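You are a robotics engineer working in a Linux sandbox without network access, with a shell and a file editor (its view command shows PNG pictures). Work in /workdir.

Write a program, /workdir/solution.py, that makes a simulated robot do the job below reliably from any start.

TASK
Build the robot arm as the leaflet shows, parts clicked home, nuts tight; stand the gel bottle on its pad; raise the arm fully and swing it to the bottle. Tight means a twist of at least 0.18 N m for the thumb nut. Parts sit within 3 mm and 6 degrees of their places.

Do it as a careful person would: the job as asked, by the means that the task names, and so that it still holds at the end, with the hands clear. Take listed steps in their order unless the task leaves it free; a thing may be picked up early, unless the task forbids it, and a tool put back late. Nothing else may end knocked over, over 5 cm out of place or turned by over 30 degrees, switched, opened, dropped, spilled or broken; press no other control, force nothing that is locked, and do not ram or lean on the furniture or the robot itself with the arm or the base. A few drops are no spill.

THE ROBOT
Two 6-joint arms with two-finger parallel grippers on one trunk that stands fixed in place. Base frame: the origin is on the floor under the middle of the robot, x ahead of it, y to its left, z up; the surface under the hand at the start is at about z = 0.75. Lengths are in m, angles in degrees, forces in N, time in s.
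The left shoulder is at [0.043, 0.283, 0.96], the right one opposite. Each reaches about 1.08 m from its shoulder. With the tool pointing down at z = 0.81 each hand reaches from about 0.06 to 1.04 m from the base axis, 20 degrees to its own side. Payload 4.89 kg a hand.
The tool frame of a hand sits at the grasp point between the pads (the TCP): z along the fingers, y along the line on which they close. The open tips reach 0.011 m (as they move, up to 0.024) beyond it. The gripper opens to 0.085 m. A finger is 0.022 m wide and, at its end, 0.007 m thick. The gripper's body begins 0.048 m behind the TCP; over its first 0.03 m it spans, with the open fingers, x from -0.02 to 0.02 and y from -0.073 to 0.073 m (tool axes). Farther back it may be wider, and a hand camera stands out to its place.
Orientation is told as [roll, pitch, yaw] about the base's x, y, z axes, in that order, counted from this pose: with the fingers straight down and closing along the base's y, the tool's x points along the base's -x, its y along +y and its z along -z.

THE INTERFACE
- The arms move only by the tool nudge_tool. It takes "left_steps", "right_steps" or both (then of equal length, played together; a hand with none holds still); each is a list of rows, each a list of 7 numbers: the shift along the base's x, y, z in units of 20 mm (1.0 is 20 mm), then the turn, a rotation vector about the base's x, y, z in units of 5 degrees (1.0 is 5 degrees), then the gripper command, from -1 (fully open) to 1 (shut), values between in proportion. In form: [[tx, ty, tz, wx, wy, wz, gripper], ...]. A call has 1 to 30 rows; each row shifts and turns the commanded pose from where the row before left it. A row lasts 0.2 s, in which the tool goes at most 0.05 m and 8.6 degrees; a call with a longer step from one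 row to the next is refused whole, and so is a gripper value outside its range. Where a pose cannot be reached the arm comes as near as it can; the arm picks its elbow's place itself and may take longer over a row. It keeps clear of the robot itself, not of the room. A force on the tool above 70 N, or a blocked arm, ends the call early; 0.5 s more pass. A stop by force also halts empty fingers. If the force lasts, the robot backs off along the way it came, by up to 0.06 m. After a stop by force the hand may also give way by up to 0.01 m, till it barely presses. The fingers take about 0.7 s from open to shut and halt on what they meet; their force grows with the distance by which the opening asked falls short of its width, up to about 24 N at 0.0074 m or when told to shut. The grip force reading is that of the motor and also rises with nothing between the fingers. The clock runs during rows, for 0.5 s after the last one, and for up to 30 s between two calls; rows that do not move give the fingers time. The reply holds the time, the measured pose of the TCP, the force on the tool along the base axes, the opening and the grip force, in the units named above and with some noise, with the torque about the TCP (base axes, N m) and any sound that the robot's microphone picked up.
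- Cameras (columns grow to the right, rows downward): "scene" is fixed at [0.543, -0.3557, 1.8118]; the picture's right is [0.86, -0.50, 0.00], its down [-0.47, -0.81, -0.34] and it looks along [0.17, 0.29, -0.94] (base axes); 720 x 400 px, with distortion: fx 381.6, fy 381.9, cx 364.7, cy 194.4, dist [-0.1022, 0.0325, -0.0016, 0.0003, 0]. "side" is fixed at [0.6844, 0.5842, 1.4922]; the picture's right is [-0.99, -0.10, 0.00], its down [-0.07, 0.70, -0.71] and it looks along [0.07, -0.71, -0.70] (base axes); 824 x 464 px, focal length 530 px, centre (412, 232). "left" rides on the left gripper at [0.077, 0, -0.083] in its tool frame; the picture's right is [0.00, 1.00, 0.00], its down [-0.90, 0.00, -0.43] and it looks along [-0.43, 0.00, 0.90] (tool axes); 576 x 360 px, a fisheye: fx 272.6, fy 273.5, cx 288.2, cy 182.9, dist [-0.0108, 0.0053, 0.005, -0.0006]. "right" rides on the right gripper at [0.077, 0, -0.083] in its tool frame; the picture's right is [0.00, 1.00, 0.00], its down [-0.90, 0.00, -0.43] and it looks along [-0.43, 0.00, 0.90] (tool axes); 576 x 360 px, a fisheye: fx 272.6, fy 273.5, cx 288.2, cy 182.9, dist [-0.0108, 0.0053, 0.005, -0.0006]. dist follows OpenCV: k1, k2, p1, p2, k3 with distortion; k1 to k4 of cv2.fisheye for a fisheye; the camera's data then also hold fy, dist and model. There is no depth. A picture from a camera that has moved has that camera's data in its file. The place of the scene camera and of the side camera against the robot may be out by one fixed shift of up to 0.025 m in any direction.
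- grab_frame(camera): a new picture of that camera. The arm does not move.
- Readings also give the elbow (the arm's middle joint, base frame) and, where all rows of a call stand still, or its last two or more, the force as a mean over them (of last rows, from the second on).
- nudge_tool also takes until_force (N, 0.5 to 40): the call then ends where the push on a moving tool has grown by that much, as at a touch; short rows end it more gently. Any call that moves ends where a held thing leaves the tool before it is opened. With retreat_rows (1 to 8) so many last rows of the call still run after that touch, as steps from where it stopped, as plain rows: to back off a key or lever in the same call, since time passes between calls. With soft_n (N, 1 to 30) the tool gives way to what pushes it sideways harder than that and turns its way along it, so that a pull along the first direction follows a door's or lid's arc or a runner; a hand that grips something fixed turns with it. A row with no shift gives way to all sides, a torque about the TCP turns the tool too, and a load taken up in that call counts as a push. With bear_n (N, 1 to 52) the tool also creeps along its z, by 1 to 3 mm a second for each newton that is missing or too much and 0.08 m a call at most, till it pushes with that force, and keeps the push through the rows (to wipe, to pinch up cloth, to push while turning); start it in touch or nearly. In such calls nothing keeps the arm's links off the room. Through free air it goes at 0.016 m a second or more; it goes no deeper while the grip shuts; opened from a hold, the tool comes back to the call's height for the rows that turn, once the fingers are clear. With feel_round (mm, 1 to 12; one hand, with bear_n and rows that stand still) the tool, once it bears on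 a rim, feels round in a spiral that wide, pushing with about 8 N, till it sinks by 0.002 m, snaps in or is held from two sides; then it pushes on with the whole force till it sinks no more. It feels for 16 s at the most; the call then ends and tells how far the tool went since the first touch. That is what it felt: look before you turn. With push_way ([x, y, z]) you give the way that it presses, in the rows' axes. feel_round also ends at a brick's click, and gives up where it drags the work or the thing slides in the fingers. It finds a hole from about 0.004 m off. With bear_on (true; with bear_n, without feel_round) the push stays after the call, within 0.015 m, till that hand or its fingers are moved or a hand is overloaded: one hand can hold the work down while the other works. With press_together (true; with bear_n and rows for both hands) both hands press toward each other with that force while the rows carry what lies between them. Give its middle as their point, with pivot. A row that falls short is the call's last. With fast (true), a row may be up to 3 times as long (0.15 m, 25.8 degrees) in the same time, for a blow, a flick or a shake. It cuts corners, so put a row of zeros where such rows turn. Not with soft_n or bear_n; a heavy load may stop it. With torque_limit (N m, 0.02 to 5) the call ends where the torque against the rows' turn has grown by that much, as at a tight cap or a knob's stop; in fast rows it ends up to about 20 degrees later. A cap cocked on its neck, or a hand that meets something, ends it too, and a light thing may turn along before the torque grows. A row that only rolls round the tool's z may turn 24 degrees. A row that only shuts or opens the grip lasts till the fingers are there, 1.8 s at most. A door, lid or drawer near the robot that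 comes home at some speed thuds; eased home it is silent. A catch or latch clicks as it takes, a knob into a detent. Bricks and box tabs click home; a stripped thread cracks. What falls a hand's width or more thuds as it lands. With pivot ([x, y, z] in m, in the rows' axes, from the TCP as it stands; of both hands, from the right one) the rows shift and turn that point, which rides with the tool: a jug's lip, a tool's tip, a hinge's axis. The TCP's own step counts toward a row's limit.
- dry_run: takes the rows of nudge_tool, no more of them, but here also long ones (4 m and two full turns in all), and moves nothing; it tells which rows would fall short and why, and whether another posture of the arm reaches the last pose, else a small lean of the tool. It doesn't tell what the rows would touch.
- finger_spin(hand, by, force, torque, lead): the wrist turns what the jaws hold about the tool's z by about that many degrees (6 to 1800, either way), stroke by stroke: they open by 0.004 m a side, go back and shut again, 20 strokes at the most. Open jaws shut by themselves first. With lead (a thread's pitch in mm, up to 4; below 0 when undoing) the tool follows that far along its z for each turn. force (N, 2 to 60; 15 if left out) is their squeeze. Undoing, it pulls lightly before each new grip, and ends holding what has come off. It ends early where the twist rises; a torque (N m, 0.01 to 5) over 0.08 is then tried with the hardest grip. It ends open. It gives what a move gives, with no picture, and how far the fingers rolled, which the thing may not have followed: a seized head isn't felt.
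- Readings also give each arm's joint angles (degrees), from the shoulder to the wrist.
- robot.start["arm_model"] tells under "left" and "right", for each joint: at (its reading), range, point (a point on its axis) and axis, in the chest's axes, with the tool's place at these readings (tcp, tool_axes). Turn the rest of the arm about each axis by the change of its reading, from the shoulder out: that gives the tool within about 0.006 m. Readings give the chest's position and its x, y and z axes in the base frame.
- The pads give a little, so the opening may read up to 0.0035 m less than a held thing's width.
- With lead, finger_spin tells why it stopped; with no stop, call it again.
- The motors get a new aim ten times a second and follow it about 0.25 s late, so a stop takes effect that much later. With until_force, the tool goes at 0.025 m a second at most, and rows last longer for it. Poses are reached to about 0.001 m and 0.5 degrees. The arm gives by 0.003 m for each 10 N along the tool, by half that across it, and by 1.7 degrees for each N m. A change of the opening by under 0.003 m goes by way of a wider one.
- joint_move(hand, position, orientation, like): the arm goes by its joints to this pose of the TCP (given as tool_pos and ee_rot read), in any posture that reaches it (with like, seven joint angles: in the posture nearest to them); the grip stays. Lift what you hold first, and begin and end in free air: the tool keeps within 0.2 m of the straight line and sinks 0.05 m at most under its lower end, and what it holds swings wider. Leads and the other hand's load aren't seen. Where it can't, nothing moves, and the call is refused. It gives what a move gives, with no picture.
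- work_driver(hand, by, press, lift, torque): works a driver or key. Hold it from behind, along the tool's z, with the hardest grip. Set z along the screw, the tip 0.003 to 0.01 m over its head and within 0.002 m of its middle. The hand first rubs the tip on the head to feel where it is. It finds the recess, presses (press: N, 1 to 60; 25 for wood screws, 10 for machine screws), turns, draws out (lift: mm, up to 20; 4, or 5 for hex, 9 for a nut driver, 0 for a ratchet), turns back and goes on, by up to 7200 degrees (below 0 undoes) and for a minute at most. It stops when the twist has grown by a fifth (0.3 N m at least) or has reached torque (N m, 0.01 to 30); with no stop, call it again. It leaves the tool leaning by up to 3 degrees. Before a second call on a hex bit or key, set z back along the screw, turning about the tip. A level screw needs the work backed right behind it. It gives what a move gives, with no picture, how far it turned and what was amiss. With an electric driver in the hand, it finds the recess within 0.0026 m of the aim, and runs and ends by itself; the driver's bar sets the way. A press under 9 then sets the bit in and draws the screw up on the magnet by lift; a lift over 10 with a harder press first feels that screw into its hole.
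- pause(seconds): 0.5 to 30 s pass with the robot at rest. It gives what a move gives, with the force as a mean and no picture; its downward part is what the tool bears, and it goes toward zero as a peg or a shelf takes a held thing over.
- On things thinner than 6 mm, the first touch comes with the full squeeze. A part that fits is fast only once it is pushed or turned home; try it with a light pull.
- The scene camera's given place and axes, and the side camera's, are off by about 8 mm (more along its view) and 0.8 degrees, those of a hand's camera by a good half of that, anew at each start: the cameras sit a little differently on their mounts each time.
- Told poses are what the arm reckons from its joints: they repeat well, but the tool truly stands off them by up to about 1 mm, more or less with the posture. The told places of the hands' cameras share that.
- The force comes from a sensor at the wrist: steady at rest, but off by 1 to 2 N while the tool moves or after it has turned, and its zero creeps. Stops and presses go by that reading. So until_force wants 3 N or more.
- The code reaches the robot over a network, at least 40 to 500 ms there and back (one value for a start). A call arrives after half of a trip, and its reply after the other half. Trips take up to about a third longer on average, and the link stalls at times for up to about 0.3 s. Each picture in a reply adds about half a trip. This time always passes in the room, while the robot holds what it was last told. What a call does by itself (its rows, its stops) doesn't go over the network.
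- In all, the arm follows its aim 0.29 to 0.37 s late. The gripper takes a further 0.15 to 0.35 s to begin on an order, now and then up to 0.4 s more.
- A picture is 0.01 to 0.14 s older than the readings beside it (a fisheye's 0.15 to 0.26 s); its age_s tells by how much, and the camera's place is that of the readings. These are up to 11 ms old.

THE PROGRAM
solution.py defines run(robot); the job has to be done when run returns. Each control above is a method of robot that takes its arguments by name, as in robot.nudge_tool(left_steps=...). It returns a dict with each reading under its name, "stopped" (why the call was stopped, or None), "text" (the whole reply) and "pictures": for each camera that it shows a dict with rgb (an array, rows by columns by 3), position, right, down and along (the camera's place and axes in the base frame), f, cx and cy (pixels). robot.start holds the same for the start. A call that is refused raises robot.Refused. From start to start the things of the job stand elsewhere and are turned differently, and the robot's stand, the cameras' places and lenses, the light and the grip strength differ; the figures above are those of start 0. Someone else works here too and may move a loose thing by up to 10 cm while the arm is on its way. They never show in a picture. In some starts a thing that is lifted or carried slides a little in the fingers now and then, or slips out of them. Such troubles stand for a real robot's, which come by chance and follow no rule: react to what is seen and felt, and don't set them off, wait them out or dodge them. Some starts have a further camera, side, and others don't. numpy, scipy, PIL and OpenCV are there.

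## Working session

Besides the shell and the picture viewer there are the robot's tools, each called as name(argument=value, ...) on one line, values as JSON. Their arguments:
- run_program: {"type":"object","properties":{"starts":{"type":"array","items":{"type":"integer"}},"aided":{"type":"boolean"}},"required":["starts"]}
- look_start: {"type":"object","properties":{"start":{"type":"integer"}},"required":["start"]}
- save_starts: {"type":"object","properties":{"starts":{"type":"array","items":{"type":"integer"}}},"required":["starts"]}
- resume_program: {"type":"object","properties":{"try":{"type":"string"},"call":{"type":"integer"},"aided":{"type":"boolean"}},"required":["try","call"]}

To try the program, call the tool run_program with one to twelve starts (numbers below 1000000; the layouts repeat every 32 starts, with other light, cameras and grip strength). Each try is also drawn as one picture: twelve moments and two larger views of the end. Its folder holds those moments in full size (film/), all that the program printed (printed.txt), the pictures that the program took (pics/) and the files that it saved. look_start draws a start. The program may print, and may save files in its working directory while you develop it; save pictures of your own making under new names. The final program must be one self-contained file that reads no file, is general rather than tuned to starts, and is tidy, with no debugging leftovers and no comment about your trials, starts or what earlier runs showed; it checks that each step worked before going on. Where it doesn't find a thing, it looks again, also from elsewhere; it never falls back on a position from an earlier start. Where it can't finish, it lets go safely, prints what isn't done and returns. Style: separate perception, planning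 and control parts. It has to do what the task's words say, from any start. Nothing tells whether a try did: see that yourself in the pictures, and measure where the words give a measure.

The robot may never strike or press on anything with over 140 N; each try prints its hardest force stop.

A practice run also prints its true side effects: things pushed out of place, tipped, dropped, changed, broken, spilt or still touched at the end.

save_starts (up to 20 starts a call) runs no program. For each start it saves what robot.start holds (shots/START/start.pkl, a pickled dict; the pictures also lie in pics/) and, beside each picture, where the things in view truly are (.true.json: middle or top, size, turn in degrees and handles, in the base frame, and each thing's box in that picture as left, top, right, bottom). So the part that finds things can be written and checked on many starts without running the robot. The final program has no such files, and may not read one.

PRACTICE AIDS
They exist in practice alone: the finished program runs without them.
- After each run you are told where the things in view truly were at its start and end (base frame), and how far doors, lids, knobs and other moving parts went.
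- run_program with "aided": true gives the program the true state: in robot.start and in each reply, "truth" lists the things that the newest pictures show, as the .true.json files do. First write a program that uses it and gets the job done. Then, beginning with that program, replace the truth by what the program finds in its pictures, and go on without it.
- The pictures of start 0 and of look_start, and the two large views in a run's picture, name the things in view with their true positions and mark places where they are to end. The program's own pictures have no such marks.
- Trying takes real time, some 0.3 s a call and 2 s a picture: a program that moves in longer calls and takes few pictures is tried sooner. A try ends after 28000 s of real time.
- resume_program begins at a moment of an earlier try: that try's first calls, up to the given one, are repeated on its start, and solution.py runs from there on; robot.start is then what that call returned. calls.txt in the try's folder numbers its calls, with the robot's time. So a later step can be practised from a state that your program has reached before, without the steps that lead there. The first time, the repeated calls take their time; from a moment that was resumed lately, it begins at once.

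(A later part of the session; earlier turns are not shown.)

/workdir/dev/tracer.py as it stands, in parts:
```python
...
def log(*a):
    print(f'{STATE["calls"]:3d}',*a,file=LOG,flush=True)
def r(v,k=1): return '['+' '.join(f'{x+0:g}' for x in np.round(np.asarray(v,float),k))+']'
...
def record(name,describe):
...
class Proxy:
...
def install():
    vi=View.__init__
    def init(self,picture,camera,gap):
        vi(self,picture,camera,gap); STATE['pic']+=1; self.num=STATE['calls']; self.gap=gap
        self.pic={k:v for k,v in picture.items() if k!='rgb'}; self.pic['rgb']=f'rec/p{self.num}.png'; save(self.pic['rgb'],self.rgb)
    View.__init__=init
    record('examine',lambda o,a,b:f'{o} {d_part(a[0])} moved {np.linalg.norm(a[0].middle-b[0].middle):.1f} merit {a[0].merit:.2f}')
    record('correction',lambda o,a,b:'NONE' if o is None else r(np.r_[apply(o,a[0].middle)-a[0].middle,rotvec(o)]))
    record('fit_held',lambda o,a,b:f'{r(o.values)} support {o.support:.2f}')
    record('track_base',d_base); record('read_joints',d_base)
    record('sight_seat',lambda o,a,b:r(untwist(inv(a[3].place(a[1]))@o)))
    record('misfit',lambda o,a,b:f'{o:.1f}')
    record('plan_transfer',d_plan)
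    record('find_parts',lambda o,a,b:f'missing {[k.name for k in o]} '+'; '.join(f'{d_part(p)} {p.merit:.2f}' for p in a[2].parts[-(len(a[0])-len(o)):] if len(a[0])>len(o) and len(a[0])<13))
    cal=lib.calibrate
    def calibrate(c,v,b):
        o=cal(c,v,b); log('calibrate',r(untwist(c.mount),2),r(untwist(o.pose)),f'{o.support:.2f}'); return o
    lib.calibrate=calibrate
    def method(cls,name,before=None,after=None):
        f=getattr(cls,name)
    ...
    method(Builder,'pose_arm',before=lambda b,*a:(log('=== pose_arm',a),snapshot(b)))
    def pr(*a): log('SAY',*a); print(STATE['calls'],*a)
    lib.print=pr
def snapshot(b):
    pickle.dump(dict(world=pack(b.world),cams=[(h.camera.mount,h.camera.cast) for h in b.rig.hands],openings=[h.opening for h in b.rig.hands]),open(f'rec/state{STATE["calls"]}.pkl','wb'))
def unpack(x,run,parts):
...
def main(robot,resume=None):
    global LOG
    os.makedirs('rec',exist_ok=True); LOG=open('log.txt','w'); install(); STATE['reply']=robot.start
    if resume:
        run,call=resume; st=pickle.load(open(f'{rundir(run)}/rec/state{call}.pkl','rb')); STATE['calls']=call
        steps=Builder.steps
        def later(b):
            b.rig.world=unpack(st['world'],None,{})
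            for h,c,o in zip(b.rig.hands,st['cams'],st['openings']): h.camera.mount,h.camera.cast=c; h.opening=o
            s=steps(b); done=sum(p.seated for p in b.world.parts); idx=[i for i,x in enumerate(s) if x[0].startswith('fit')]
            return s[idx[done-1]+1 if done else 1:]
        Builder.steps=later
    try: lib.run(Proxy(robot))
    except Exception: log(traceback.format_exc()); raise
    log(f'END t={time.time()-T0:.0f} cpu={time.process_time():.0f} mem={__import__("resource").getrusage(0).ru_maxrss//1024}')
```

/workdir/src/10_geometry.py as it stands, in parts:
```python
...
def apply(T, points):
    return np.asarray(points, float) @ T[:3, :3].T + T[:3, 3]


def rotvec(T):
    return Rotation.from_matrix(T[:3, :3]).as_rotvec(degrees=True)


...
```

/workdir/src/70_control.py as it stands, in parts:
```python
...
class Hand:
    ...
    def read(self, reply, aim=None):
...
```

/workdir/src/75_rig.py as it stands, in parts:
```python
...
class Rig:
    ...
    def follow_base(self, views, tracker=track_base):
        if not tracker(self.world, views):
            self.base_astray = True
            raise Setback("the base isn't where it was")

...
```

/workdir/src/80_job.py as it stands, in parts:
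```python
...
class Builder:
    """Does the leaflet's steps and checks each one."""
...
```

```bash
cd /workdir; cat src/80_job.py; cat dev/lib.py
```

```text
# --------------------------------------------------------------------------------------
# Control: the job
# --------------------------------------------------------------------------------------

TIGHT = 0.25


class Builder:
    """Does the leaflet's steps and checks each one."""

    def __init__(self, robot):
        self.rig = Rig(robot)
        self.setbacks = (Setback, robot.Refused, ValueError)
        self.shunned = []
        self.posed = False

    @property
    def world(self):
        return self.rig.world

    def remaining(self):
        """The steps that are still to be done: names, actions and how often each may be tried."""
        steps = [] if self.world else [("find the kit", self.rig.survey, 4)]
        for kind in dict.fromkeys(LEAFLET):
            if not self.world or self.world.vacancies(kind):
                steps.append((f"fit {'a' if len(kind.seats) > 1 else 'the'} {kind.name}",
                              functools.partial(self.fit, kind), 6 + 8 * len(kind.seats)))
        return steps + [("raise and swing the arm", self.finish, 10)] * (not self.posed)

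    def work(self):
        """Goes on till the job is done or a step has used up its tries."""
        tried = collections.Counter()
        while self.remaining():
            name, action, tries = self.remaining()[0]
            tried[name] += 1
            if tried[name] > tries:
                break
            try:
                self.rig.catch_up()
                action()
            except self.setbacks as setback:
                print("Setback:", setback)
                self.free_hands()
        for hand in self.rig.hands:
            with contextlib.suppress(*self.setbacks):
                self.rig.park(hand)

    def finish(self):
        self.posed = self.pose_arm(RAISED, SWUNG)

    def fit(self, kind):
        """Carries a part of this kind once: home, or to where it can be taken better."""
        world = self.world
        if kind is FOREARM and not self.pose_arm(0, 0):
            return
        part = self.inspect(kind)
        threaded = [s for s in world.vacancies(kind) if kind is NUT
                    and np.linalg.norm((world.place(s) - part.pose)[:3, 3]) < 7.5]
        plan = plan_transfer(part, threaded or world.vacancies(kind), world, self.rig.arms,
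                             self.shunned)
        if plan is None:
            raise Setback(f"there is no way to take the {kind.name}")
        hand = self.rig.engage(plan.arm)
        self.pick(hand, part, plan)
        if not threaded:
            hand.move(plan.arm.drawn_in(lifted(hand.pose, 25), 0), step=10, rest=0)
        if plan.seat is None:
            self.set_down(hand, plan.goal)
        else:
            if not threaded:
                self.insert(hand, plan.seat)
            if kind is NUT:
                self.tighten(hand)
            self.let_go(hand, part, world.place(plan.seat))
            self.confirm(hand, part, plan.seat)
        self.shunned.clear()

    def inspect(self, kind):
        """The loose part of this kind that is easiest to fit, after a close look at it."""
        world, rig = self.world, self.rig
        if sum(p.kind is kind for p in world.parts) < len(kind.seats):
            rig.seek(kind)
        options = [(p, plan_transfer(p, world.vacancies(kind), world, rig.arms, self.shunned))
                   for p in world.parts if p.kind is kind and not p.seated]
        if not options:
            raise Setback(f"no loose {kind.name} is to be seen")
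        part, plan = min(options, key=lambda option: option[1].cost if option[1] else np.inf)
        hand = rig.engage(plan.arm) if plan else rig.nearer_hand(part.middle)
        views = rig.look_at(hand, kind.shape, part.pose, [part])
        if not examine(part, views, world):
            rig.lose(part)
        rig.check_parts(views)
        return part

    def pick(self, hand, part, plan):
        world, name = self.world, part.kind.name
        tool = plan.start @ plan.grasp
        self.shunned.append(tool)
        hand.opening = 85.0
        self.rig.travel(hand, hover_over(hand.arm, tool, hand_hull(85), Terrain(world)))
        move = correction(part, hand.look(), world)
        if move is None:
            raise Setback(f"the {name} has moved")
        tool, part.pose = move @ tool, move @ part.pose
        hand.grip(widest_opening(tool, plan.width, Terrain(world, [part]), 20))
        self.close_in(hand, tool, plan.width, f"the {name}")
        hand.load, hand.held, hand.origin = part, inv(plan.grasp), move @ plan.start

    def close_in(self, hand, tool, width, name):
        """Lowers the open fingers to the grasp and shuts them on something of that width."""
        out = way_out(tool)
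        hand.feel(shift(out * min(30, (hand.pose - tool)[:3, 3] @ out)) @ tool, tool, force=5)
        if np.linalg.norm((hand.pose - tool)[:3, 3]) > 2.5:
            raise Setback(f"the fingers met something on their way to {name}")
        hand.grip(0)
        if not -3.6 < hand.gap - width < 3:
            raise Setback(f"the fingers shut to {hand.gap:.0f} mm on {name}")

    def withdraw(self, hand):
        hand.move(hover_over(hand.arm, hand.pose, hand_hull(85), Terrain(self.world)), step=8)

    def bring_over(self, hand, goal):
        """Carries the load to just above the goal and sees how it sits in the fingers."""
        part = hand.load
        terrain = Terrain(self.world, [part])
        points = apply(goal, part.kind.shape.patches[:, :3])
        height = np.clip(8 - terrain.clearance(terrain.wide, points), 12, 34)
        self.rig.travel(hand, hand.arm.drawn_in(lifted(goal, height) @ inv(hand.held), 0))
        view = hand.look()
        seen = fit_held(part, view, self.world)
        if seen is None:
            raise Setback(f"the {part.kind.name} doesn't sit in the fingers as it should")
        part.pose, hand.held = seen, inv(hand.pose) @ seen
        return view

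    def set_down(self, hand, goal):
        self.bring_over(hand, goal)
        hand.feel(lifted(goal, 8) @ inv(hand.held), lifted(goal, -3) @ inv(hand.held), force=3.5)
        hand.load.flat = True
        self.let_go(hand, hand.load, goal)

    def insert(self, hand, seat):
        """Puts the load on its seat and pushes it home."""
        world, kind = self.world, hand.load.kind
        for _ in range(3):
            view = self.bring_over(hand, world.place(seat))
            self.rig.follow_base([view])
            tool = sight_seat(kind, seat, view, world) @ inv(hand.held)
            above = lifted(tool, hand.pose[2, 3] - tool[2, 3])
            hand.move(above, step=3)
            if self.push_home(hand, kind, tool):
                return
            hand.move(lifted(hand.pose, above[2, 3] - hand.pose[2, 3]), step=5)
        raise Setback(f"the {kind.name} doesn't go home")

    def push_home(self, hand, kind, tool):
        def height():
            return hand.pose[2, 3] - tool[2, 3]

        hand.sounds = ""
        hand.feel(lifted(tool, -2), force=4)
        if kind is BOTTLE:
            return height() < 3
        entered = 9 if kind is NUT else 6
        for force in (8, 11, 14) + ((14,) if kind is WEIGHT else (20, 26)):
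            if "snap" in hand.sounds:
                break
            if force == 11 and height() > entered:
                hand.press(force, -Z, feel_round=4)
            elif force == 8 or height() < entered:
                hand.press(force, -Z)
            if not kind.clicks and height() < (entered if kind is NUT else 2):
                return True
        return "snap" in hand.sounds

    def tighten(self, hand):
        for _ in range(6):
            if hand.spin(1800, TIGHT):
                return
        raise Setback("the nut doesn't get tight")

    def let_go(self, hand, part, place):
        """Opens a little and draws the fingers off the part, which is then taken to be at place."""
        hand.load, part.pose = None, place
        terrain = Terrain(self.world, [part])
        if hand.opening == 0:
            hand.grip(widest_opening(hand.pose, hand.gap, terrain, 13))
        self.withdraw(hand)

    def confirm(self, hand, part, seat):
        part.seat = seat
        hand.grip(85.0)
        view = hand.look()
        track_base(self.world, [view])
        if misfit(part, [view], self.world) > 2.5:
            views = self.rig.look_at(hand, part.kind.shape, part.pose, [part])
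            track_base(self.world, views)
            if misfit(part, views, self.world) > 3.5:
                part.seat = None
                raise Setback(f"the {part.kind.name} doesn't sit in its place")

    def pose_arm(self, raised, swung):
        """True if the kit's arm is seen to stand at these angles; otherwise moves it there."""
        world, rig = self.world, self.rig
        hand = rig.engage(plan_arm_move(rig.arms, world, raised, swung)[0])
        lever = world.base @ arm_pose(world.raised, world.swung)
        views = rig.look_at(hand, LEVER, lever, world.parts, 220)
        rig.follow_base(views, read_joints)
        rig.check_parts(views)
        if abs(world.raised - raised) < 0.9 and abs(world.swung - swung) < 1.5:
            return True
        arm, grasp = plan_arm_move(rig.arms, world, raised, swung)
        hand = rig.engage(arm)

        def sweep(start, end):
            return [world.base @ arm_pose(*angles) @ grasp for angles in np.linspace(start, end, 14)]

        lift = sweep((world.raised, world.swung), (raised, world.swung))
        hand.opening = 48.0
        rig.travel(hand, hover_over(arm, lift[0], hand.hull(), Terrain(world)))
        self.close_in(hand, lift[0], 30, "the kit's arm")
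        hand.sounds = ""
        hand.move(*lift, step=3)
        if raised:
            for tool in sweep((raised + 1, world.swung), (raised + 4.5, world.swung))[::4]:
                latched = "click" in hand.sounds
                hand.move(tool, step=2)
                if latched or hand.force[2] < -22:
                    break
        hand.move(*sweep((raised, world.swung), (raised, swung)), step=3)
        hand.grip(48.0)
        world.move(world.base, raised, swung)
        self.withdraw(hand)
        return False

    def free_hands(self):
        for hand in self.rig.hands:
            for _ in range(3):
                with contextlib.suppress(*self.setbacks):
                    self.free(hand)
                    break

    def free(self, hand):
        """Puts back what the hand holds, and lifts it off the work."""
        if hand.dropped:
            self.rig.lose(hand.dropped)
            hand.dropped, self.shunned = None, []
        if hand.load:
            tool = hand.origin @ inv(hand.held)
            with contextlib.suppress(*self.setbacks):
                self.rig.travel(hand, hand.arm.drawn_in(lifted(tool, 20), 0))
                hand.feel(lifted(tool, 8), force=3.5)
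            if hand.dropped:
                raise Setback("nothing is left to put back")
            hand.feel(lifted(hand.pose, tool[2, 3] - 3 - hand.pose[2, 3]), force=3.5)
            self.let_go(hand, hand.load, hand.load.pose)
        elif self.world and hand.pose[2, 3] < 950:
            if hand.opening == 0:
                hand.grip(min(hand.gap + 8, 85))
            self.withdraw(hand)


def run(robot):
    builder = Builder(robot)
    builder.work()
    undone = [name for name, _, _ in builder.remaining()]
    print("Not done: " + "; ".join(undone) if undone else "The arm is built, raised and swung.")
import glob,json,pickle,sys,time
for _f in sorted(glob.glob('/workdir/src/*.py')):
    exec(compile(open(_f).read(),_f,'exec'),globals())
def loadpic(path):
    path=path.replace('.png','')
    d=json.load(open(path+'.json')); d['rgb']=cv2.imread(path+'.png')[...,::-1].copy(); return d
def runpics(run,cam):
    return {int(f.split('/')[-1].split('_')[0]):loadpic(f) for f in sorted(glob.glob(f'/workdir/runs/{run}_*/pics/*_{cam}.png')) if '/000_' not in f}
def save(p,rgb): cv2.imwrite(p,np.ascontiguousarray(rgb[...,::-1]))
def tile(ims,cols,out='/workdir/tmp/a.png'):
    h=max(i.shape[0] for i in ims); w=max(i.shape[1] for i in ims)
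    ims=[cv2.copyMakeBorder(i,0,h-i.shape[0]+2,0,w-i.shape[1]+2,0) for i in ims]
    while len(ims)%cols: ims.append(np.zeros_like(ims[0]))
    save(out,np.vstack([np.hstack(ims[i:i+cols]) for i in range(0,len(ims),cols)]))
def draw(view,items,centre=None,half=None,n=400,label='',gamma=0.75):
    """items: [(shape,T)], crop round centre (world) with half size in mm"""
    if centre is None: c=np.array(view.rgb.shape[1::-1])/2; hp=c.copy(); s=n/(2*hp[0])
    else:
        centre=np.array(centre,float); c=view.project(centre); hp=np.ones(2)*half*view.focal[0]/np.linalg.norm(centre-view.eye); s=n/(2*hp[0])
    o=c-hp
    im=cv2.warpAffine(view.rgb,np.array([[s,0,-o[0]*s],[0,s,-o[1]*s]]),(int(2*hp[0]*s),int(2*hp[1]*s)),flags=cv2.INTER_CUBIC)
    im=((im/255.)**gamma*255).astype(np.uint8)
    for k,(sh,T) in enumerate(items):
        ol=Outline(sh,T,view,2,[(a,b,-0.15) for j,(a,b) in enumerate(items) if j!=k])
        if not len(ol.points): continue
        g,w=ol.match(T,1.2)
        for p,q in zip((ol.pixels-o)*s,w/(ol.trust+1e-9)):
            cv2.circle(im,(int(p[0]*8),int(p[1]*8)),7,(0,255,0) if q>0.4 else (255,0,255),-1,cv2.LINE_AA,3)
    cv2.putText(im,str(label),(3,12),0,0.45,(255,255,0))
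    return im
def measure(build,P,free,T,views,tfree=(5,5,5,3,3,3),cal=True,percam=0.3,slacks=(3,2,1.5,1,.8,.7,.6,.6),screens=(),show=True):
    """joint fit of shape parameters, pose, mount and small per-view offsets"""
    P=dict(P); n=len(views); k=len(free); dv=np.zeros((n,6)); T0=T.copy(); P0=dict(P)
    mount=inv(views[0].told)@views[0].pose
    for slack in slacks:
        sh=build(P); E=sh.edges; D=[]
        for f in free:
            Q=dict(P); Q[f]+=1e-4; e=build(Q).edges
            D.append((e[:,:3]-E[:,:3])/1e-4 if e.shape==E.shape else np.zeros((len(E),3)))
        N=np.zeros((k+12+6*n,)*2); g=np.zeros(len(N)); tot=[]
        for i,v in enumerate(views):
            o=Outline(sh,T,v,2*slack+1,screens)
            if not len(o.points): continue
            gap,w=o.match(T,slack); w=w/slack**2; tot.append((gap,w))
            Jp=np.array([o.offset(T,o.points+0.01*d[o.index])/0.01 for d in D]).reshape(k,len(gap)).T
            Jc=-o.rates(T,v.pose); J=np.hstack([Jp,o.rates(T,T),Jc,Jc]); idx=np.r_[0:k+12,k+12+6*i:k+18+6*i]
            N[np.ix_(idx,idx)]+=J.T@(J*w[:,None]); g[idx]+=J.T@(w*gap)
        sd=np.r_[[2]*k,tfree,([5]*3+[1]*3) if cal else [1e-4]*6,np.tile([percam]*3+[percam/4]*3,n)]
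        cur=np.r_[[P[f]-P0[f] for f in free],untwist(inv(T0)@T),np.zeros(6),dv.ravel()]
        N+=np.diag(1/sd**2); d=np.linalg.solve(N,g-cur/sd**2)
        for f,x in zip(free,d): P[f]+=x
        T=T@twist(d[k:k+6]); mount=mount@twist(d[k+6:k+12]); dv+=d[k+12:].reshape(n,6)
        for v,x in zip(views,dv): v.pose=v.told@mount@twist(x)
    gap=np.concatenate([t[0] for t in tot]); w=np.concatenate([t[1] for t in tot])
    if show:
        s=np.sqrt(np.diag(np.linalg.inv(N)))
        print('rms',round(float(np.sqrt((w*gap**2).sum()/w.sum())),2),'pose',np.round(untwist(T),2),'mount',np.round(untwist(mount),2),'dv',np.round(dv.std(0),2))
        print(', '.join(f'{f}={P[f]:.2f}'+('?' if s[j]>0.3 else '') for j,f in enumerate(free)))
    return P,T
np.set_printoptions(suppress=True,linewidth=200,precision=3)
```

```bash
cd /workdir; python - <<'EOF'
s=open('dev/tracer.py').read()
s=s.replace("""record('fit_held',lambda o,a,b:f'{r(o.values)} support {o.support:.2f}')""",
"""record('fit_held',lambda o,a,b:'NONE' if o is None else r(np.r_[(apply(o,a[0].kind.shape.middle)-a[0].middle)@a[1].tool[:3,:3],rotvec(o@inv(a[0].pose))@a[1].tool[:3,:3]])+f' merit {STATE.get("merit",0):.2f}')
    record('vanished',lambda o,a,b:str([p.kind.name for p in o]))
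    mo=lib.merit_of
    def merit_of(*a):
        STATE['merit']=mo(*a); return STATE['merit']
    lib.merit_of=merit_of""")
s=s.replace("""r(np.r_[apply(o,a[0].middle)-a[0].middle,rotvec(o)]))""","""r(np.r_[apply(o,a[0].middle)-a[0].middle,rotvec(o)])+f' merit {STATE.get("merit",0):.2f}')""")
s=s.replace("""    record('track_base',d_base); record('read_joints',d_base)
""","""    record('track_base',d_base); record('read_joints',d_base)
    Rig.follow_base.__defaults__=(lib.track_base,)
""")
s=s.replace("""    def pr(*a): log('SAY',*a); print(STATE['calls'],*a)
""","""    def pr(*a):
        log('SAY',*a); print(STATE['calls'],*a)
        if isinstance(a[-1],Exception) and not isinstance(a[-1],Setback): log(traceback.format_exc())
""")
old=s[s.index("        steps=Builder.steps"):s.index("    try: lib.run")]
s=s.replace(old,"""        init=Builder.__init__
        def later(b,robot):
            init(b,robot); b.rig.world=unpack(st['world'],None,{})
            for h,c,o in zip(b.rig.hands,st['cams'],st['openings']): h.camera.mount,h.camera.cast=c; h.opening=o
        Builder.__init__=later
""")
open('dev/tracer.py','w').write(s)
EOF
cat tmp/brief.py; cat tmp/show.py; cat tmp/parts.py; ls runs; du -sh runs; df -h /workdir | tail -1
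```

```text
import sys,glob,re
# compact digest of logs: one line per fit attempt
for d in sorted(sum((glob.glob(f'/workdir/runs/{a}*') for a in sys.argv[1:]),[])):
    print('##',d.split('/')[-1]); line=''; plan=''
    for l in open(d+'/log.txt'):
        m=re.match(r'\s*(\d+) +(.*)',l)
        if not m: print(l.rstrip()[:160]); continue
        c,t=m.groups(); w=t.split(); nums=lambda s:[float(x) for x in re.search(r'\[(.*?)\]',s).group(1).split()]
        if t.startswith('==='):
            if line: print(line)
            line=f'{c} '+re.sub(r' t=.*','',t[4:]).split()[-1][:5]; plan=''
        elif 'plan_transfer' in t:
            if plan=='go':
                q=re.search(r'(l|r)\w+ (w\d+) lean (\S+) cost (\S+)',t); line+=' NOPLAN' if not q else f' {q[1]}{q[2]} {q[3]} c{float(q[4]):.0f}'+(' STOP' if 'STOP' in t else '')
        elif 'examine' in t:
            q=re.search(r'tilt (\d+)( flat)? moved (\S+) merit (\S+)',t); line+=f' {w[0]} t{q[1]}{"f" if q[2] else ""} m{q[4][1:]}'+(f' moved{q[3]}' if float(q[3])>2 else ''); plan='go'
        elif 'correction' in t:
            if 'NONE' in t or max(map(abs,nums(t)))>1.5: line+=f' {w[0]}corr '+' '.join(w[2:])
        elif 'fit_held' in t:
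            if max(map(abs,nums(t)))>1.6 or float(w[w.index('support')+1])<0.4: line+=f' {w[0]}held '+' '.join(w[2:])
        elif 'track_base' in t:
            if 'False' in t or max(map(abs,nums(t)))>1.5: line+=f' {w[0]}base '+' '.join(w[2:])
        elif 'read_joints' in t: line+=f' {w[0]}joints {w[2]} {w[-2]} {w[-1]}'
        elif 'misfit' in t: line+=f' mis{w[2]}'
        elif w[0]=='press': line+=f' p{w[1]}{"FR" if "feel" in t else ""}:{nums(t)[2]:.0f}'
        elif w[0]=='feel' and w[1]=='True': line+=f' touch{nums(t)[2]:.0f}'
        elif w[0]=='spin': line+=' spin'+w[1][0]
        elif w[0]=='!':
            for k,v in(('snap','SNAP'),('thud','THUD'),('click','CLICK'),('out of reach','REACH'),('crack','CRACK'),('blocked','BLOCKED'),('70','F70')):
                if k in t and (k!='70' or 'above' in t): line+=' '+v
        elif w[0] in('SAY','REFUSED','END','Traceback'): line+=f' <{c} {t[4:] if w[0]=="SAY" else t}'[:90]+'>'
        elif 'find_parts' in t: line+=f' {w[0]}find '+t[t.index('missing')+8:][:80]
    print(line)
import sys; sys.path.insert(0,'/workdir/dev')
from tracer import *
ims=[]; run=None
for a in sys.argv[1:]:
    if ':' in a: run,a=a.split(':')
    n=int(a); name=glob.glob(f'{rundir(run)}/rec/{n:03d}_*')[0].split('/')[-1][4:-4]
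    args=load(run,n)
    if name in('track_base','read_joints'):
        w,views=args[:2]; getattr(lib,name)(*args)
        ims+=[draw(v,w.things(),None,None,720,f'#{n}') for v in views]; continue
    part,views=args[:2]
    if not isinstance(views,list): views=[views]
    T=part.pose
    if name=='fit_held': T=fit_held(*args).pose
    if name=='examine': T=Search(part.kind,[Evidence(v) for v in views],args[2],[part]).fit(T,part.flat,6).pose if not examine(*args) else part.pose
    ims+=[draw(v,[(part.kind.shape,T)],apply(T,part.kind.shape.middle),part.kind.shape.radius*1.2+6,360,f'{run}#{n} {name}') for v in views]
tile(ims,4 if ims[0].shape[1]<400 else 2)
import sys; sys.path.insert(0,'/workdir/dev')
from data import *
ALL=[CELL,CELL,COVER,WEIGHT,SHOULDER,FOREARM,NUT,NUT,BLOCK,WRIST,JAW,JAW,BOTTLE]
import lib
_c=lib.candidates
def cand(k,e,w,*a):
    r=list(_c(k,e,w,*a)); w.log+=r; return r
lib.candidates=cand
for n in map(int,sys.argv[1:]):
    V,tr,base,board=calibrated(n); W=World(base,board); t=time.time()
    W.log=[]
    miss=find_parts(ALL,V,W)
    s=''
    for p in sorted(W.parts,key=lambda p:ALL.index(p.kind)):
        d,q=nearest_truth(tr,p.kind,p.middle); tilt=angle(p.pose[:3,2],Z)
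        s+=f' {p.kind.name.split()[-1][:4]} {p.merit:.2f}'+(f'[d{d:.0f}]' if d>3 else '')+(f'[t{tilt:.0f}/{q["tilt"]}]' if abs(tilt-q['tilt'])>6 and p.kind is not CELL else '')
    false=max([(p.merit,p.kind.name) for p in W.log if min(nearest_truth(tr,k,p.middle)[0] for k in ALL)>25]+[(0,'')])
    print(n,f'{time.time()-t:.0f}s',s,'MISS',[(k.name,float(round(max([p.merit for p in W.log if p.kind is k and nearest_truth(tr,k,p.middle)[0]<10 and p not in W.parts]+[0]),2))) for k in miss],'false %.2f %s'%false,flush=True)
    pickle.dump([(ALL.index(p.kind),p.pose,p.flat) for p in W.parts],open(f'tmp/parts{n}.pkl','wb'))
002_start3
004_start19
005_start19
006_start19
007_start28
008_start17
009_start17
010_start6
010_start7
011_start7
012_start7
013_start7
014_start7
015_start7
016_start0
016_start10
016_start13
016_start14
016_start19
016_start2
016_start21
016_start27
016_start28
016_start4
016_start5
016_start8
017_start7
018_start7
019_start7
020_start7
021_start21
021_start28
021_start4
021_start5
022_start0
022_start10
022_start21
022_start27
022_start31
022_start8
1.5G	runs
/dev/vda        252G  3.2G   79G   4% /
```

```bash
cd /workdir; sed -i "s/if max(map(abs,nums(t)))>1.6 or float(w\[w.index('support')+1\])<0.4: line/if 'NONE' in t or max(map(abs,nums(t)))>1.6 or float(w[-1])<0.45: line/; s/if 'NONE' in t or max(map(abs,nums(t)))>1.5: line+=f' {w\[0\]}corr/if 'NONE' in t or max(map(abs,nums(t)))>1.5 or float(w[w.index('merit')+1])<0.45: line+=f' {w[0]}corr/" tmp/brief.py
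sed -i "s/float(w\[-1\])<0.45/float(w[w.index('merit')+1])<0.45/" tmp/brief.py
sed -i "s/T=fit_held(\*args).pose/T=fit_held(*args); T=part.pose if T is None else T/" tmp/show.py
python - <<'EOF'
s=open('/workdir/tmp/brief.py').read()
s=s.replace("        elif 'misfit' in t:","        elif 'vanished' in t: line+='' if '[]' in t else f' {w[0]}GONE '+t[t.index('['):]\n        elif 'misfit' in t:")
open('/workdir/tmp/brief.py','w').write(s)
EOF
export OMP_NUM_THREADS=1
(python tmp/parts.py 0 2 4 5 6 7 8 > tmp/p1.txt 2>&1 &) ; python tmp/parts.py 10 13 14 19 21 27 28 > tmp/p2.txt 2>&1; sleep 10; cat tmp/p1.txt tmp/p2.txt
```

```text
0 24s  cell 1.01 cell 0.92 cove 0.82 coun 0.84 moto 0.81 fore 1.05 nut 0.94 nut 0.86 bloc 0.91 moto 0.83 jaw 0.85 jaw 0.81 bott 0.78 MISS [] false 0.48 thumb nut
2 26s  cell 1.03 cell 1.00 cove 0.84 coun 0.88 moto 0.88 fore 0.80 nut 0.91 nut 0.87 bloc 0.94 moto 0.93 jaw 0.99 jaw 1.00 bott 0.83 MISS [] false 0.65 counterweight
4 30s  cell 1.01 cell 0.87 cove 0.81[t34/27] coun 0.80 moto 0.83 fore 0.98 nut 0.92 nut 0.89 bloc 0.88 moto 0.71 jaw 0.96 jaw 0.92 bott 0.77 MISS [] false 0.60 counterweight
5 21s  cell 0.99 cell 0.90 cove 0.76 coun 0.95 moto 0.81 fore 0.73 nut 0.82 nut 0.76[t43/52] bloc 0.84 moto 0.84 jaw 0.88 jaw 0.87 bott 0.84 MISS [] false 0.51 counterweight
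6 30s  cell 0.93 cell 0.92 cove 0.81 coun 0.82 moto 0.86 fore 0.91 nut 0.96 nut 0.90 bloc 0.91 moto 0.71 jaw 0.94 jaw 0.85 bott 0.83 MISS [] false 0.59 wrist motor
7 25s  cell 0.96 cell 0.90 cove 0.75 coun 0.84 moto 0.85 fore 0.84 nut 0.94 nut 0.89 bloc 0.76 moto 0.81 jaw 0.91 jaw 0.86[t106/0] bott 0.82 MISS [] false 0.59 counterweight
8 25s  cell 0.93 cell 0.89 cove 0.76 coun 0.91 moto 0.82 fore 0.75 nut 0.88 nut 0.80 bloc 0.91 moto 0.84 jaw 0.95 jaw 0.87 bott 0.84 MISS [] false 0.66 counterweight
10 22s  cell 0.99 cell 0.94 cove 0.83 coun 0.89 moto 0.81 fore 0.89 nut 0.94 nut 0.89 bloc 0.91 moto 0.86 jaw 0.95 jaw 0.78 bott 0.81 MISS [] false 0.51 thumb nut
13 28s  cell 0.93 cell 0.86 cove 0.71 coun 0.80 moto 0.74 fore 0.94 nut 0.84[t32/24] nut 0.75 bloc 0.86 moto 0.73 jaw 0.89 jaw 0.82 bott 0.86 MISS [] false 0.53 counterweight
14 25s  cell 1.05 cell 0.97 cove 0.77 coun 0.92 moto 0.89 fore 0.80 nut 1.00 nut 0.81 bloc 0.95 moto 0.83 jaw 0.92 jaw 0.80 bott 0.78 MISS [] false 0.55 forearm
19 24s  cell 0.90 cell 0.90 cove 0.72 coun 0.75 moto 0.80 fore 0.81 nut 0.88 nut 0.82 bloc 0.87 moto 0.82 jaw 0.91[t90/0] jaw 0.87 bott 0.84 MISS [] false 0.69 counterweight
21 26s  cell 0.98 cell 0.93 cove 0.83 coun 0.78 moto 0.78 fore 0.84 nut 0.91 nut 0.82 bloc 0.86 moto 0.82 jaw 0.91 jaw 0.89 bott 0.75 MISS [] false 0.47 thumb nut
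27 24s  cell 0.96 cell 0.92 cove 0.92 coun 0.73 moto 0.74 fore 0.90 nut 0.89 nut 0.80 bloc 0.86 moto 0.69 jaw 0.87 jaw 0.78 bott 0.87 MISS [] false 0.53 thumb nut
28 38s  cell 0.94 cell 0.92 cove 0.94 coun 0.79 moto 0.79 fore 1.04 nut 0.93 nut 0.92 bloc 0.91 moto 0.75 jaw 0.85[t88/12] jaw 0.84 bott 0.89 MISS [] false 0.71 jaw
```

run_program(starts=[8,27,14,25,19,17])

```text
start 8: the program ran to its end; ended at 1138 s after 346 calls; force stops 0; side effects: none; picture: runs/023_start8/film.png
truly, at the start (base frame, m): arm base middle [0.669, -0.205, 0.796], turned -89.0 degrees; teal forearm middle [0.512, -0.297, 0.777], turned 78.0 degrees; hand gel bottle middle [0.605, -0.461, 0.794], turned -37.0 degrees; blue cell middle [0.48, 0.107, 0.769], turned -94.0 degrees; blue cell middle [0.489, -0.163, 0.769], turned -98.0 degrees; battery cover middle [0.733, 0.08, 0.773], turned -89.0 degrees; orange shoulder motor middle [0.649, 0.222, 0.768], turned -105.0 degrees; brass counterweight middle [0.658, 0.101, 0.769], turned 56.0 degrees; thumb nut middle [0.502, -0.104, 0.767], turned 86.0 degrees; thumb nut middle [0.679, 0.023, 0.767], turned 43.0 degrees; cream wrist motor middle [0.509, -0.048, 0.779], turned 14.0 degrees; orange gripper block middle [0.588, 0.019, 0.77], turned -89.0 degrees; jaw middle [0.45, -0.023, 0.756], turned 107.0 degrees; jaw middle [0.679, 0.188, 0.764], turned -105.0 degrees; blue press top middle [0.605, -0.461, 0.85], turned to 0.0 degrees (shut 0.0, open 20.0); gel bottle cap middle [0.605, -0.461, 0.836], turned -37.0 degrees
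truly, at the end (base frame, m): arm base middle [0.669, -0.205, 0.796], turned -89.0 degrees; teal forearm middle [0.664, -0.2, 0.888], turned -113.0 degrees; hand gel bottle middle [0.605, -0.333, 0.816], turned -104.0 degrees; blue cell middle [0.603, -0.089, 0.785], turned -89.0 degrees; blue cell middle [0.603, -0.163, 0.785], turned -90.0 degrees; battery cover middle [0.603, -0.126, 0.786], turned -90.0 degrees; orange shoulder motor middle [0.742, -0.12, 0.82], turned -113.0 degrees; brass counterweight middle [0.722, -0.064, 0.818], turned -112.0 degrees; thumb nut middle [0.689, -0.141, 0.868], turned 29.0 degrees; thumb nut middle [0.671, -0.185, 0.89], turned -48.0 degrees; cream wrist motor middle [0.658, -0.213, 0.918], turned 67.0 degrees; orange gripper block middle [0.642, -0.251, 0.927], turned -113.0 degrees; jaw middle [0.615, -0.257, 0.945], turned -113.0 degrees; jaw middle [0.656, -0.274, 0.945], turned -112.0 degrees; blue press top middle [0.605, -0.333, 0.872], turned to 0.0 degrees (shut 0.0, open 20.0); gel bottle cap middle [0.605, -0.333, 0.858], turned -104.0 degrees
truly, parts that move: blue press top turns from 0 (shut) to 20 (open) degrees: 0 at the start, 0 to 0 on the way, 0 at the end; upper arm turns from 0 (shut) to 25 (open) degrees: -0 at the start, -0 to 25 on the way, 24.8 at the end; battery tester lid turns from 0 (shut) to 125 (open) degrees: -0 at the start, -0 to -0 on the way, -0 at the end; battery charger lid turns from 0 (shut) to 125 (open) degrees: -0 at the start, -0 to -0 on the way, -0 at the end; arm turntable turns from 0 (shut) to 24 (open) degrees: 0 at the start, 0 to 23.4 on the way, 23.4 at the end
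346 The arm is built, raised and swung.

start 27: the program ran to its end; ended at 1156 s after 344 calls; force stops 0; side effects: none; picture: runs/023_start27/film.png
truly, at the start (base frame, m): arm base middle [0.769, -0.093, 0.796], turned -90.0 degrees; teal forearm middle [0.584, -0.145, 0.774], turned -89.0 degrees; hand gel bottle middle [0.765, -0.329, 0.794], turned -112.0 degrees; blue cell middle [0.659, 0.231, 0.769], turned -107.0 degrees; blue cell middle [0.578, 0.307, 0.759], turned 43.0 degrees; battery cover middle [0.906, 0.175, 0.766], turned 93.0 degrees; orange shoulder motor middle [0.79, 0.248, 0.797], turned 82.0 degrees; brass counterweight middle [0.707, 0.351, 0.759], turned -129.0 degrees; thumb nut middle [0.791, 0.166, 0.767], turned -101.0 degrees; thumb nut middle [0.575, 0.165, 0.767], turned -103.0 degrees; cream wrist motor middle [0.728, 0.175, 0.779], turned 5.0 degrees; orange gripper block middle [0.691, 0.132, 0.77], turned -90.0 degrees; jaw middle [0.581, 0.0, 0.766], turned -55.0 degrees; jaw middle [0.641, 0.031, 0.766], turned -90.0 degrees; blue press top middle [0.765, -0.329, 0.85], turned to 0.0 degrees (shut 0.0, open 20.0); gel bottle cap middle [0.765, -0.329, 0.836], turned -112.0 degrees
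truly, at the end (base frame, m): arm base middle [0.77, -0.093, 0.796], turned -90.0 degrees; teal forearm middle [0.765, -0.088, 0.888], turned -113.0 degrees; hand gel bottle middle [0.705, -0.223, 0.816], turned -93.0 degrees; blue cell middle [0.705, 0.024, 0.785], turned -90.0 degrees; blue cell middle [0.705, -0.05, 0.785], turned -91.0 degrees; battery cover middle [0.705, -0.013, 0.786], turned -90.0 degrees; orange shoulder motor middle [0.843, -0.009, 0.82], turned 66.0 degrees; brass counterweight middle [0.825, 0.047, 0.818], turned 66.0 degrees; thumb nut middle [0.771, -0.073, 0.89], turned -157.0 degrees; thumb nut middle [0.79, -0.029, 0.868], turned 175.0 degrees; cream wrist motor middle [0.76, -0.101, 0.917], turned 66.0 degrees; orange gripper block middle [0.744, -0.139, 0.927], turned -113.0 degrees; jaw middle [0.717, -0.145, 0.945], turned -113.0 degrees; jaw middle [0.758, -0.162, 0.944], turned -113.0 degrees
truly, parts that move: blue press top turns from 0 (shut) to 20 (open) degrees: 0 at the start, 0 to 0 on the way, 0 at the end; upper arm turns from 0 (shut) to 25 (open) degrees: -0 at the start, -0 to 25 on the way, 24.8 at the end; arm turntable turns from 0 (shut) to 24 (open) degrees: 0 at the start, 0 to 24 on the way, 24 at the end
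344 The arm is built, raised and swung.

start 14: the program ran to its end; ended at 1328 s after 363 calls; force stops 0; side effects: none; picture: runs/023_start14/film.png
truly, at the start (base frame, m): arm base middle [0.87, -0.19, 0.796], turned -90.0 degrees; teal forearm middle [0.717, -0.258, 0.777], turned -90.0 degrees; hand gel bottle middle [0.709, -0.439, 0.794], turned -144.0 degrees; blue cell middle [0.652, 0.098, 0.759], turned 95.0 degrees; blue cell middle [0.774, 0.186, 0.769], turned 96.0 degrees; battery cover middle [0.985, 0.035, 0.772], turned 22.0 degrees; orange shoulder motor middle [0.866, 0.172, 0.797], turned 144.0 degrees; brass counterweight middle [0.675, 0.164, 0.769], turned 159.0 degrees; thumb nut middle [0.775, 0.121, 0.767], turned 99.0 degrees; thumb nut middle [0.805, 0.253, 0.757], turned 158.0 degrees; cream wrist motor middle [0.859, 0.021, 0.779], turned 56.0 degrees; orange gripper block middle [0.78, 0.061, 0.77], turned -150.0 degrees; jaw middle [0.687, -0.042, 0.766], turned 0.0 degrees; jaw middle [0.718, -0.135, 0.766], turned 171.0 degrees; blue press top middle [0.709, -0.439, 0.85], turned to 0.0 degrees (shut 0.0, open 20.0); gel bottle cap middle [0.709, -0.439, 0.836], turned -144.0 degrees
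truly, at the end (base frame, m): arm base middle [0.87, -0.19, 0.796], turned -90.0 degrees; teal forearm middle [0.866, -0.185, 0.888], turned -113.0 degrees; hand gel bottle middle [0.806, -0.317, 0.816], turned 81.0 degrees; blue cell middle [0.805, -0.147, 0.785], turned -90.0 degrees; blue cell middle [0.805, -0.073, 0.785], turned -90.0 degrees; battery cover middle [0.805, -0.11, 0.786], turned -90.0 degrees; orange shoulder motor middle [0.944, -0.106, 0.82], turned 66.0 degrees; brass counterweight middle [0.925, -0.05, 0.818], turned 66.0 degrees; thumb nut middle [0.872, -0.169, 0.89], turned 9.0 degrees; thumb nut middle [0.891, -0.126, 0.868], turned 161.0 degrees; cream wrist motor middle [0.86, -0.198, 0.918], turned 66.0 degrees; orange gripper block middle [0.844, -0.236, 0.928], turned -113.0 degrees; jaw middle [0.818, -0.241, 0.945], turned -113.0 degrees; jaw middle [0.859, -0.259, 0.945], turned -113.0 degrees
truly, parts that move: blue press top turns from 0 (shut) to 20 (open) degrees: 0 at the start, 0 to 0 on the way, 0 at the end; upper arm turns from 0 (shut) to 25 (open) degrees: -0 at the start, -0 to 25 on the way, 25 at the end; arm turntable turns from 0 (shut) to 24 (open) degrees: -0 at the start, -0 to 24 on the way, 24 at the end
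234 Setback: the thumb nut has moved
363 The arm is built, raised and swung.

start 25: the program ran to its end; ended at 1426 s after 435 calls; force stops 0; side effects: none; picture: runs/023_start25/film.png
truly, at the start (base frame, m): arm base middle [0.796, -0.274, 0.796], turned 92.0 degrees; teal forearm middle [0.617, -0.308, 0.777], turned -90.0 degrees; hand gel bottle middle [0.582, -0.482, 0.794], turned 6.0 degrees; blue cell middle [0.724, 0.18, 0.759], turned 71.0 degrees; blue cell middle [0.617, -0.005, 0.769], turned -90.0 degrees; battery cover middle [0.767, 0.022, 0.773], turned 20.0 degrees; orange shoulder motor middle [0.57, 0.163, 0.787], turned 97.0 degrees; brass counterweight middle [0.625, -0.169, 0.769], turned 170.0 degrees; thumb nut middle [0.731, -0.049, 0.767], turned 19.0 degrees; thumb nut middle [0.787, 0.188, 0.757], turned -161.0 degrees; cream wrist motor middle [0.573, -0.037, 0.779], turned 100.0 degrees; orange gripper block middle [0.621, -0.102, 0.77], turned -101.0 degrees; jaw middle [0.561, -0.277, 0.756], turned 83.0 degrees; jaw middle [0.562, 0.063, 0.763], turned 65.0 degrees; blue press top middle [0.582, -0.482, 0.85], turned to 0.0 degrees (shut 0.0, open 20.0); upper arm middle [0.762, -0.342, 0.82], turned to -0.0 degrees (shut 0.0, open 25.0)
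truly, at the end (base frame, m): arm base middle [0.796, -0.274, 0.796], turned 92.0 degrees; teal forearm middle [0.801, -0.279, 0.887], turned 69.0 degrees; hand gel bottle middle [0.855, -0.144, 0.816], turned 92.0 degrees; blue cell middle [0.863, -0.315, 0.785], turned 92.0 degrees; blue cell middle [0.865, -0.389, 0.785], turned 93.0 degrees; battery cover middle [0.864, -0.352, 0.786], turned 92.0 degrees; orange shoulder motor middle [0.726, -0.361, 0.82], turned 68.0 degrees; brass counterweight middle [0.746, -0.417, 0.819], turned 68.0 degrees; thumb nut middle [0.778, -0.339, 0.868], turned -69.0 degrees; thumb nut middle [0.795, -0.295, 0.889], turned 134.0 degrees; cream wrist motor middle [0.806, -0.266, 0.917], turned -111.0 degrees; orange gripper block middle [0.821, -0.227, 0.926], turned -111.0 degrees; jaw middle [0.848, -0.22, 0.943], turned 69.0 degrees; jaw middle [0.806, -0.204, 0.943], turned 69.0 degrees
truly, parts that move: blue press top turns from 0 (shut) to 20 (open) degrees: 0 at the start, 0 to 0 on the way, 0 at the end; upper arm turns from 0 (shut) to 25 (open) degrees: -0 at the start, -0 to 25 on the way, 24.4 at the end; arm turntable turns from 0 (shut) to 24 (open) degrees: 0 at the start, 0 to 24 on the way, 24 at the end
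96 Setback: the counterweight has moved
101 Setback: the counterweight isn't where it was
305 Setback: the fingers met something on their way to the wrist motor
435 The arm is built, raised and swung.

start 19: the program ran to its end; ended at 1379 s after 364 calls; force stops 0; side effects: none; picture: runs/023_start19/film.png
truly, at the start (base frame, m): arm base middle [0.67, -0.14, 0.796], turned -90.0 degrees; teal forearm middle [0.488, -0.156, 0.774], turned -80.0 degrees; hand gel bottle middle [0.552, -0.388, 0.794], turned 68.0 degrees; blue cell middle [0.517, 0.185, 0.769], turned -90.0 degrees; blue cell middle [0.536, -0.026, 0.769], turned -124.0 degrees; battery cover middle [0.761, 0.121, 0.773], turned 73.0 degrees; orange shoulder motor middle [0.685, 0.288, 0.768], turned 63.0 degrees; brass counterweight middle [0.623, 0.208, 0.769], turned 14.0 degrees; thumb nut middle [0.476, 0.123, 0.767], turned 122.0 degrees; thumb nut middle [0.649, 0.06, 0.767], turned -47.0 degrees; cream wrist motor middle [0.526, 0.262, 0.769], turned -29.0 degrees; orange gripper block middle [0.573, 0.068, 0.77], turned 88.0 degrees; jaw middle [0.525, 0.029, 0.766], turned -176.0 degrees; jaw middle [0.59, 0.323, 0.756], turned -151.0 degrees; rechargeable battery middle [0.737, 0.351, 0.778], turned 21.0 degrees; blue press top middle [0.552, -0.388, 0.85], turned to 0.0 degrees (shut 0.0, open 20.0)
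truly, at the end (base frame, m): arm base middle [0.67, -0.14, 0.796], turned -90.0 degrees; teal forearm middle [0.666, -0.135, 0.888], turned -114.0 degrees; hand gel bottle middle [0.606, -0.269, 0.816], turned 105.0 degrees; blue cell middle [0.605, -0.097, 0.785], turned -91.0 degrees; blue cell middle [0.605, -0.023, 0.785], turned -90.0 degrees; battery cover middle [0.605, -0.06, 0.786], turned -90.0 degrees; orange shoulder motor middle [0.744, -0.056, 0.82], turned 67.0 degrees; brass counterweight middle [0.725, 0.001, 0.818], turned 67.0 degrees; thumb nut middle [0.673, -0.119, 0.89], turned 23.0 degrees; thumb nut middle [0.691, -0.076, 0.868], turned -120.0 degrees; cream wrist motor middle [0.661, -0.148, 0.918], turned -114.0 degrees; orange gripper block middle [0.644, -0.186, 0.928], turned 66.0 degrees; jaw middle [0.617, -0.191, 0.945], turned -113.0 degrees; jaw middle [0.658, -0.209, 0.945], turned -113.0 degrees; blue press top middle [0.606, -0.269, 0.872], turned to 0.0 degrees (shut 0.0, open 20.0); gel bottle cap middle [0.606, -0.269, 0.858], turned 105.0 degrees
truly, parts that move: blue press top turns from 0 (shut) to 20 (open) degrees: 0 at the start, 0 to 0 on the way, 0 at the end; upper arm turns from 0 (shut) to 25 (open) degrees: -0 at the start, -0 to 25 on the way, 24.9 at the end; battery tester lid turns from 0 (shut) to 125 (open) degrees: -0 at the start, -0 to -0 on the way, -0 at the end; test button slides from 0 (shut) to 2 (open) mm: -0 at the start, -0 to -0 on the way, -0 at the end; arm turntable turns from 0 (shut) to 24 (open) degrees: 0 at the start, 0 to 23.3 on the way, 23.3 at the end
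98 Setback: the counterweight has moved
103 Setback: the counterweight isn't where it was
364 The arm is built, raised and swung.

start 17: the program ran to its end; ended at 1245 s after 378 calls; force stops 0; side effects: none; picture: runs/023_start17/film.png
truly, at the start (base frame, m): arm base middle [0.82, -0.14, 0.796], turned -90.0 degrees; teal forearm middle [0.736, -0.359, 0.76], turned 169.0 degrees; hand gel bottle middle [0.71, -0.449, 0.794], turned 120.0 degrees; blue cell middle [0.803, 0.216, 0.769], turned 174.0 degrees; blue cell middle [0.722, 0.28, 0.759], turned 93.0 degrees; battery cover middle [0.934, 0.077, 0.772], turned 172.0 degrees; orange shoulder motor middle [0.647, -0.058, 0.797], turned 142.0 degrees; brass counterweight middle [0.817, 0.135, 0.769], turned -90.0 degrees; thumb nut middle [0.75, 0.158, 0.767], turned 6.0 degrees; thumb nut middle [0.638, 0.261, 0.757], turned -49.0 degrees; cream wrist motor middle [0.668, 0.143, 0.779], turned 162.0 degrees; orange gripper block middle [0.688, 0.089, 0.77], turned 73.0 degrees; jaw middle [0.6, 0.142, 0.756], turned -87.0 degrees; jaw middle [0.692, -0.016, 0.766], turned -90.0 degrees; upper arm middle [0.857, -0.074, 0.82], turned to -0.0 degrees (shut 0.0, open 25.0); arm kit board middle [0.772, -0.04, 0.758], turned -90.0 degrees
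truly, at the end (base frame, m): arm base middle [0.82, -0.14, 0.796], turned -90.0 degrees; teal forearm middle [0.815, -0.135, 0.887], turned -113.0 degrees; hand gel bottle middle [0.756, -0.269, 0.816], turned -94.0 degrees; blue cell middle [0.755, -0.097, 0.785], turned -90.0 degrees; blue cell middle [0.755, -0.023, 0.785], turned -90.0 degrees; battery cover middle [0.755, -0.06, 0.786], turned -90.0 degrees; orange shoulder motor middle [0.894, -0.056, 0.82], turned 66.0 degrees; brass counterweight middle [0.875, 0.001, 0.819], turned -114.0 degrees; thumb nut middle [0.822, -0.12, 0.889], turned -45.0 degrees; thumb nut middle [0.841, -0.076, 0.868], turned -158.0 degrees; cream wrist motor middle [0.81, -0.148, 0.917], turned -114.0 degrees; orange gripper block middle [0.793, -0.187, 0.927], turned 66.0 degrees; jaw middle [0.808, -0.21, 0.944], turned -113.0 degrees; jaw middle [0.766, -0.192, 0.944], turned -114.0 degrees
truly, parts that move: upper arm turns from 0 (shut) to 25 (open) degrees: -0 at the start, -0 to 25 on the way, 24.5 at the end; blue press top turns from 0 (shut) to 20 (open) degrees: 0 at the start, 0 to 0.3 on the way, 0 at the end; arm turntable turns from 0 (shut) to 24 (open) degrees: 0 at the start, 0 to 23.9 on the way, 23.9 at the end
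295 Setback: the fingers shut to 30 mm on the gel bottle
306 Setback: the fingers shut to 30 mm on the gel bottle
318 Setback: the fingers shut to 30 mm on the gel bottle
329 Setback: the fingers shut to 30 mm on the gel bottle
340 Setback: the fingers shut to 30 mm on the gel bottle
378 The arm is built, raised and swung.
```

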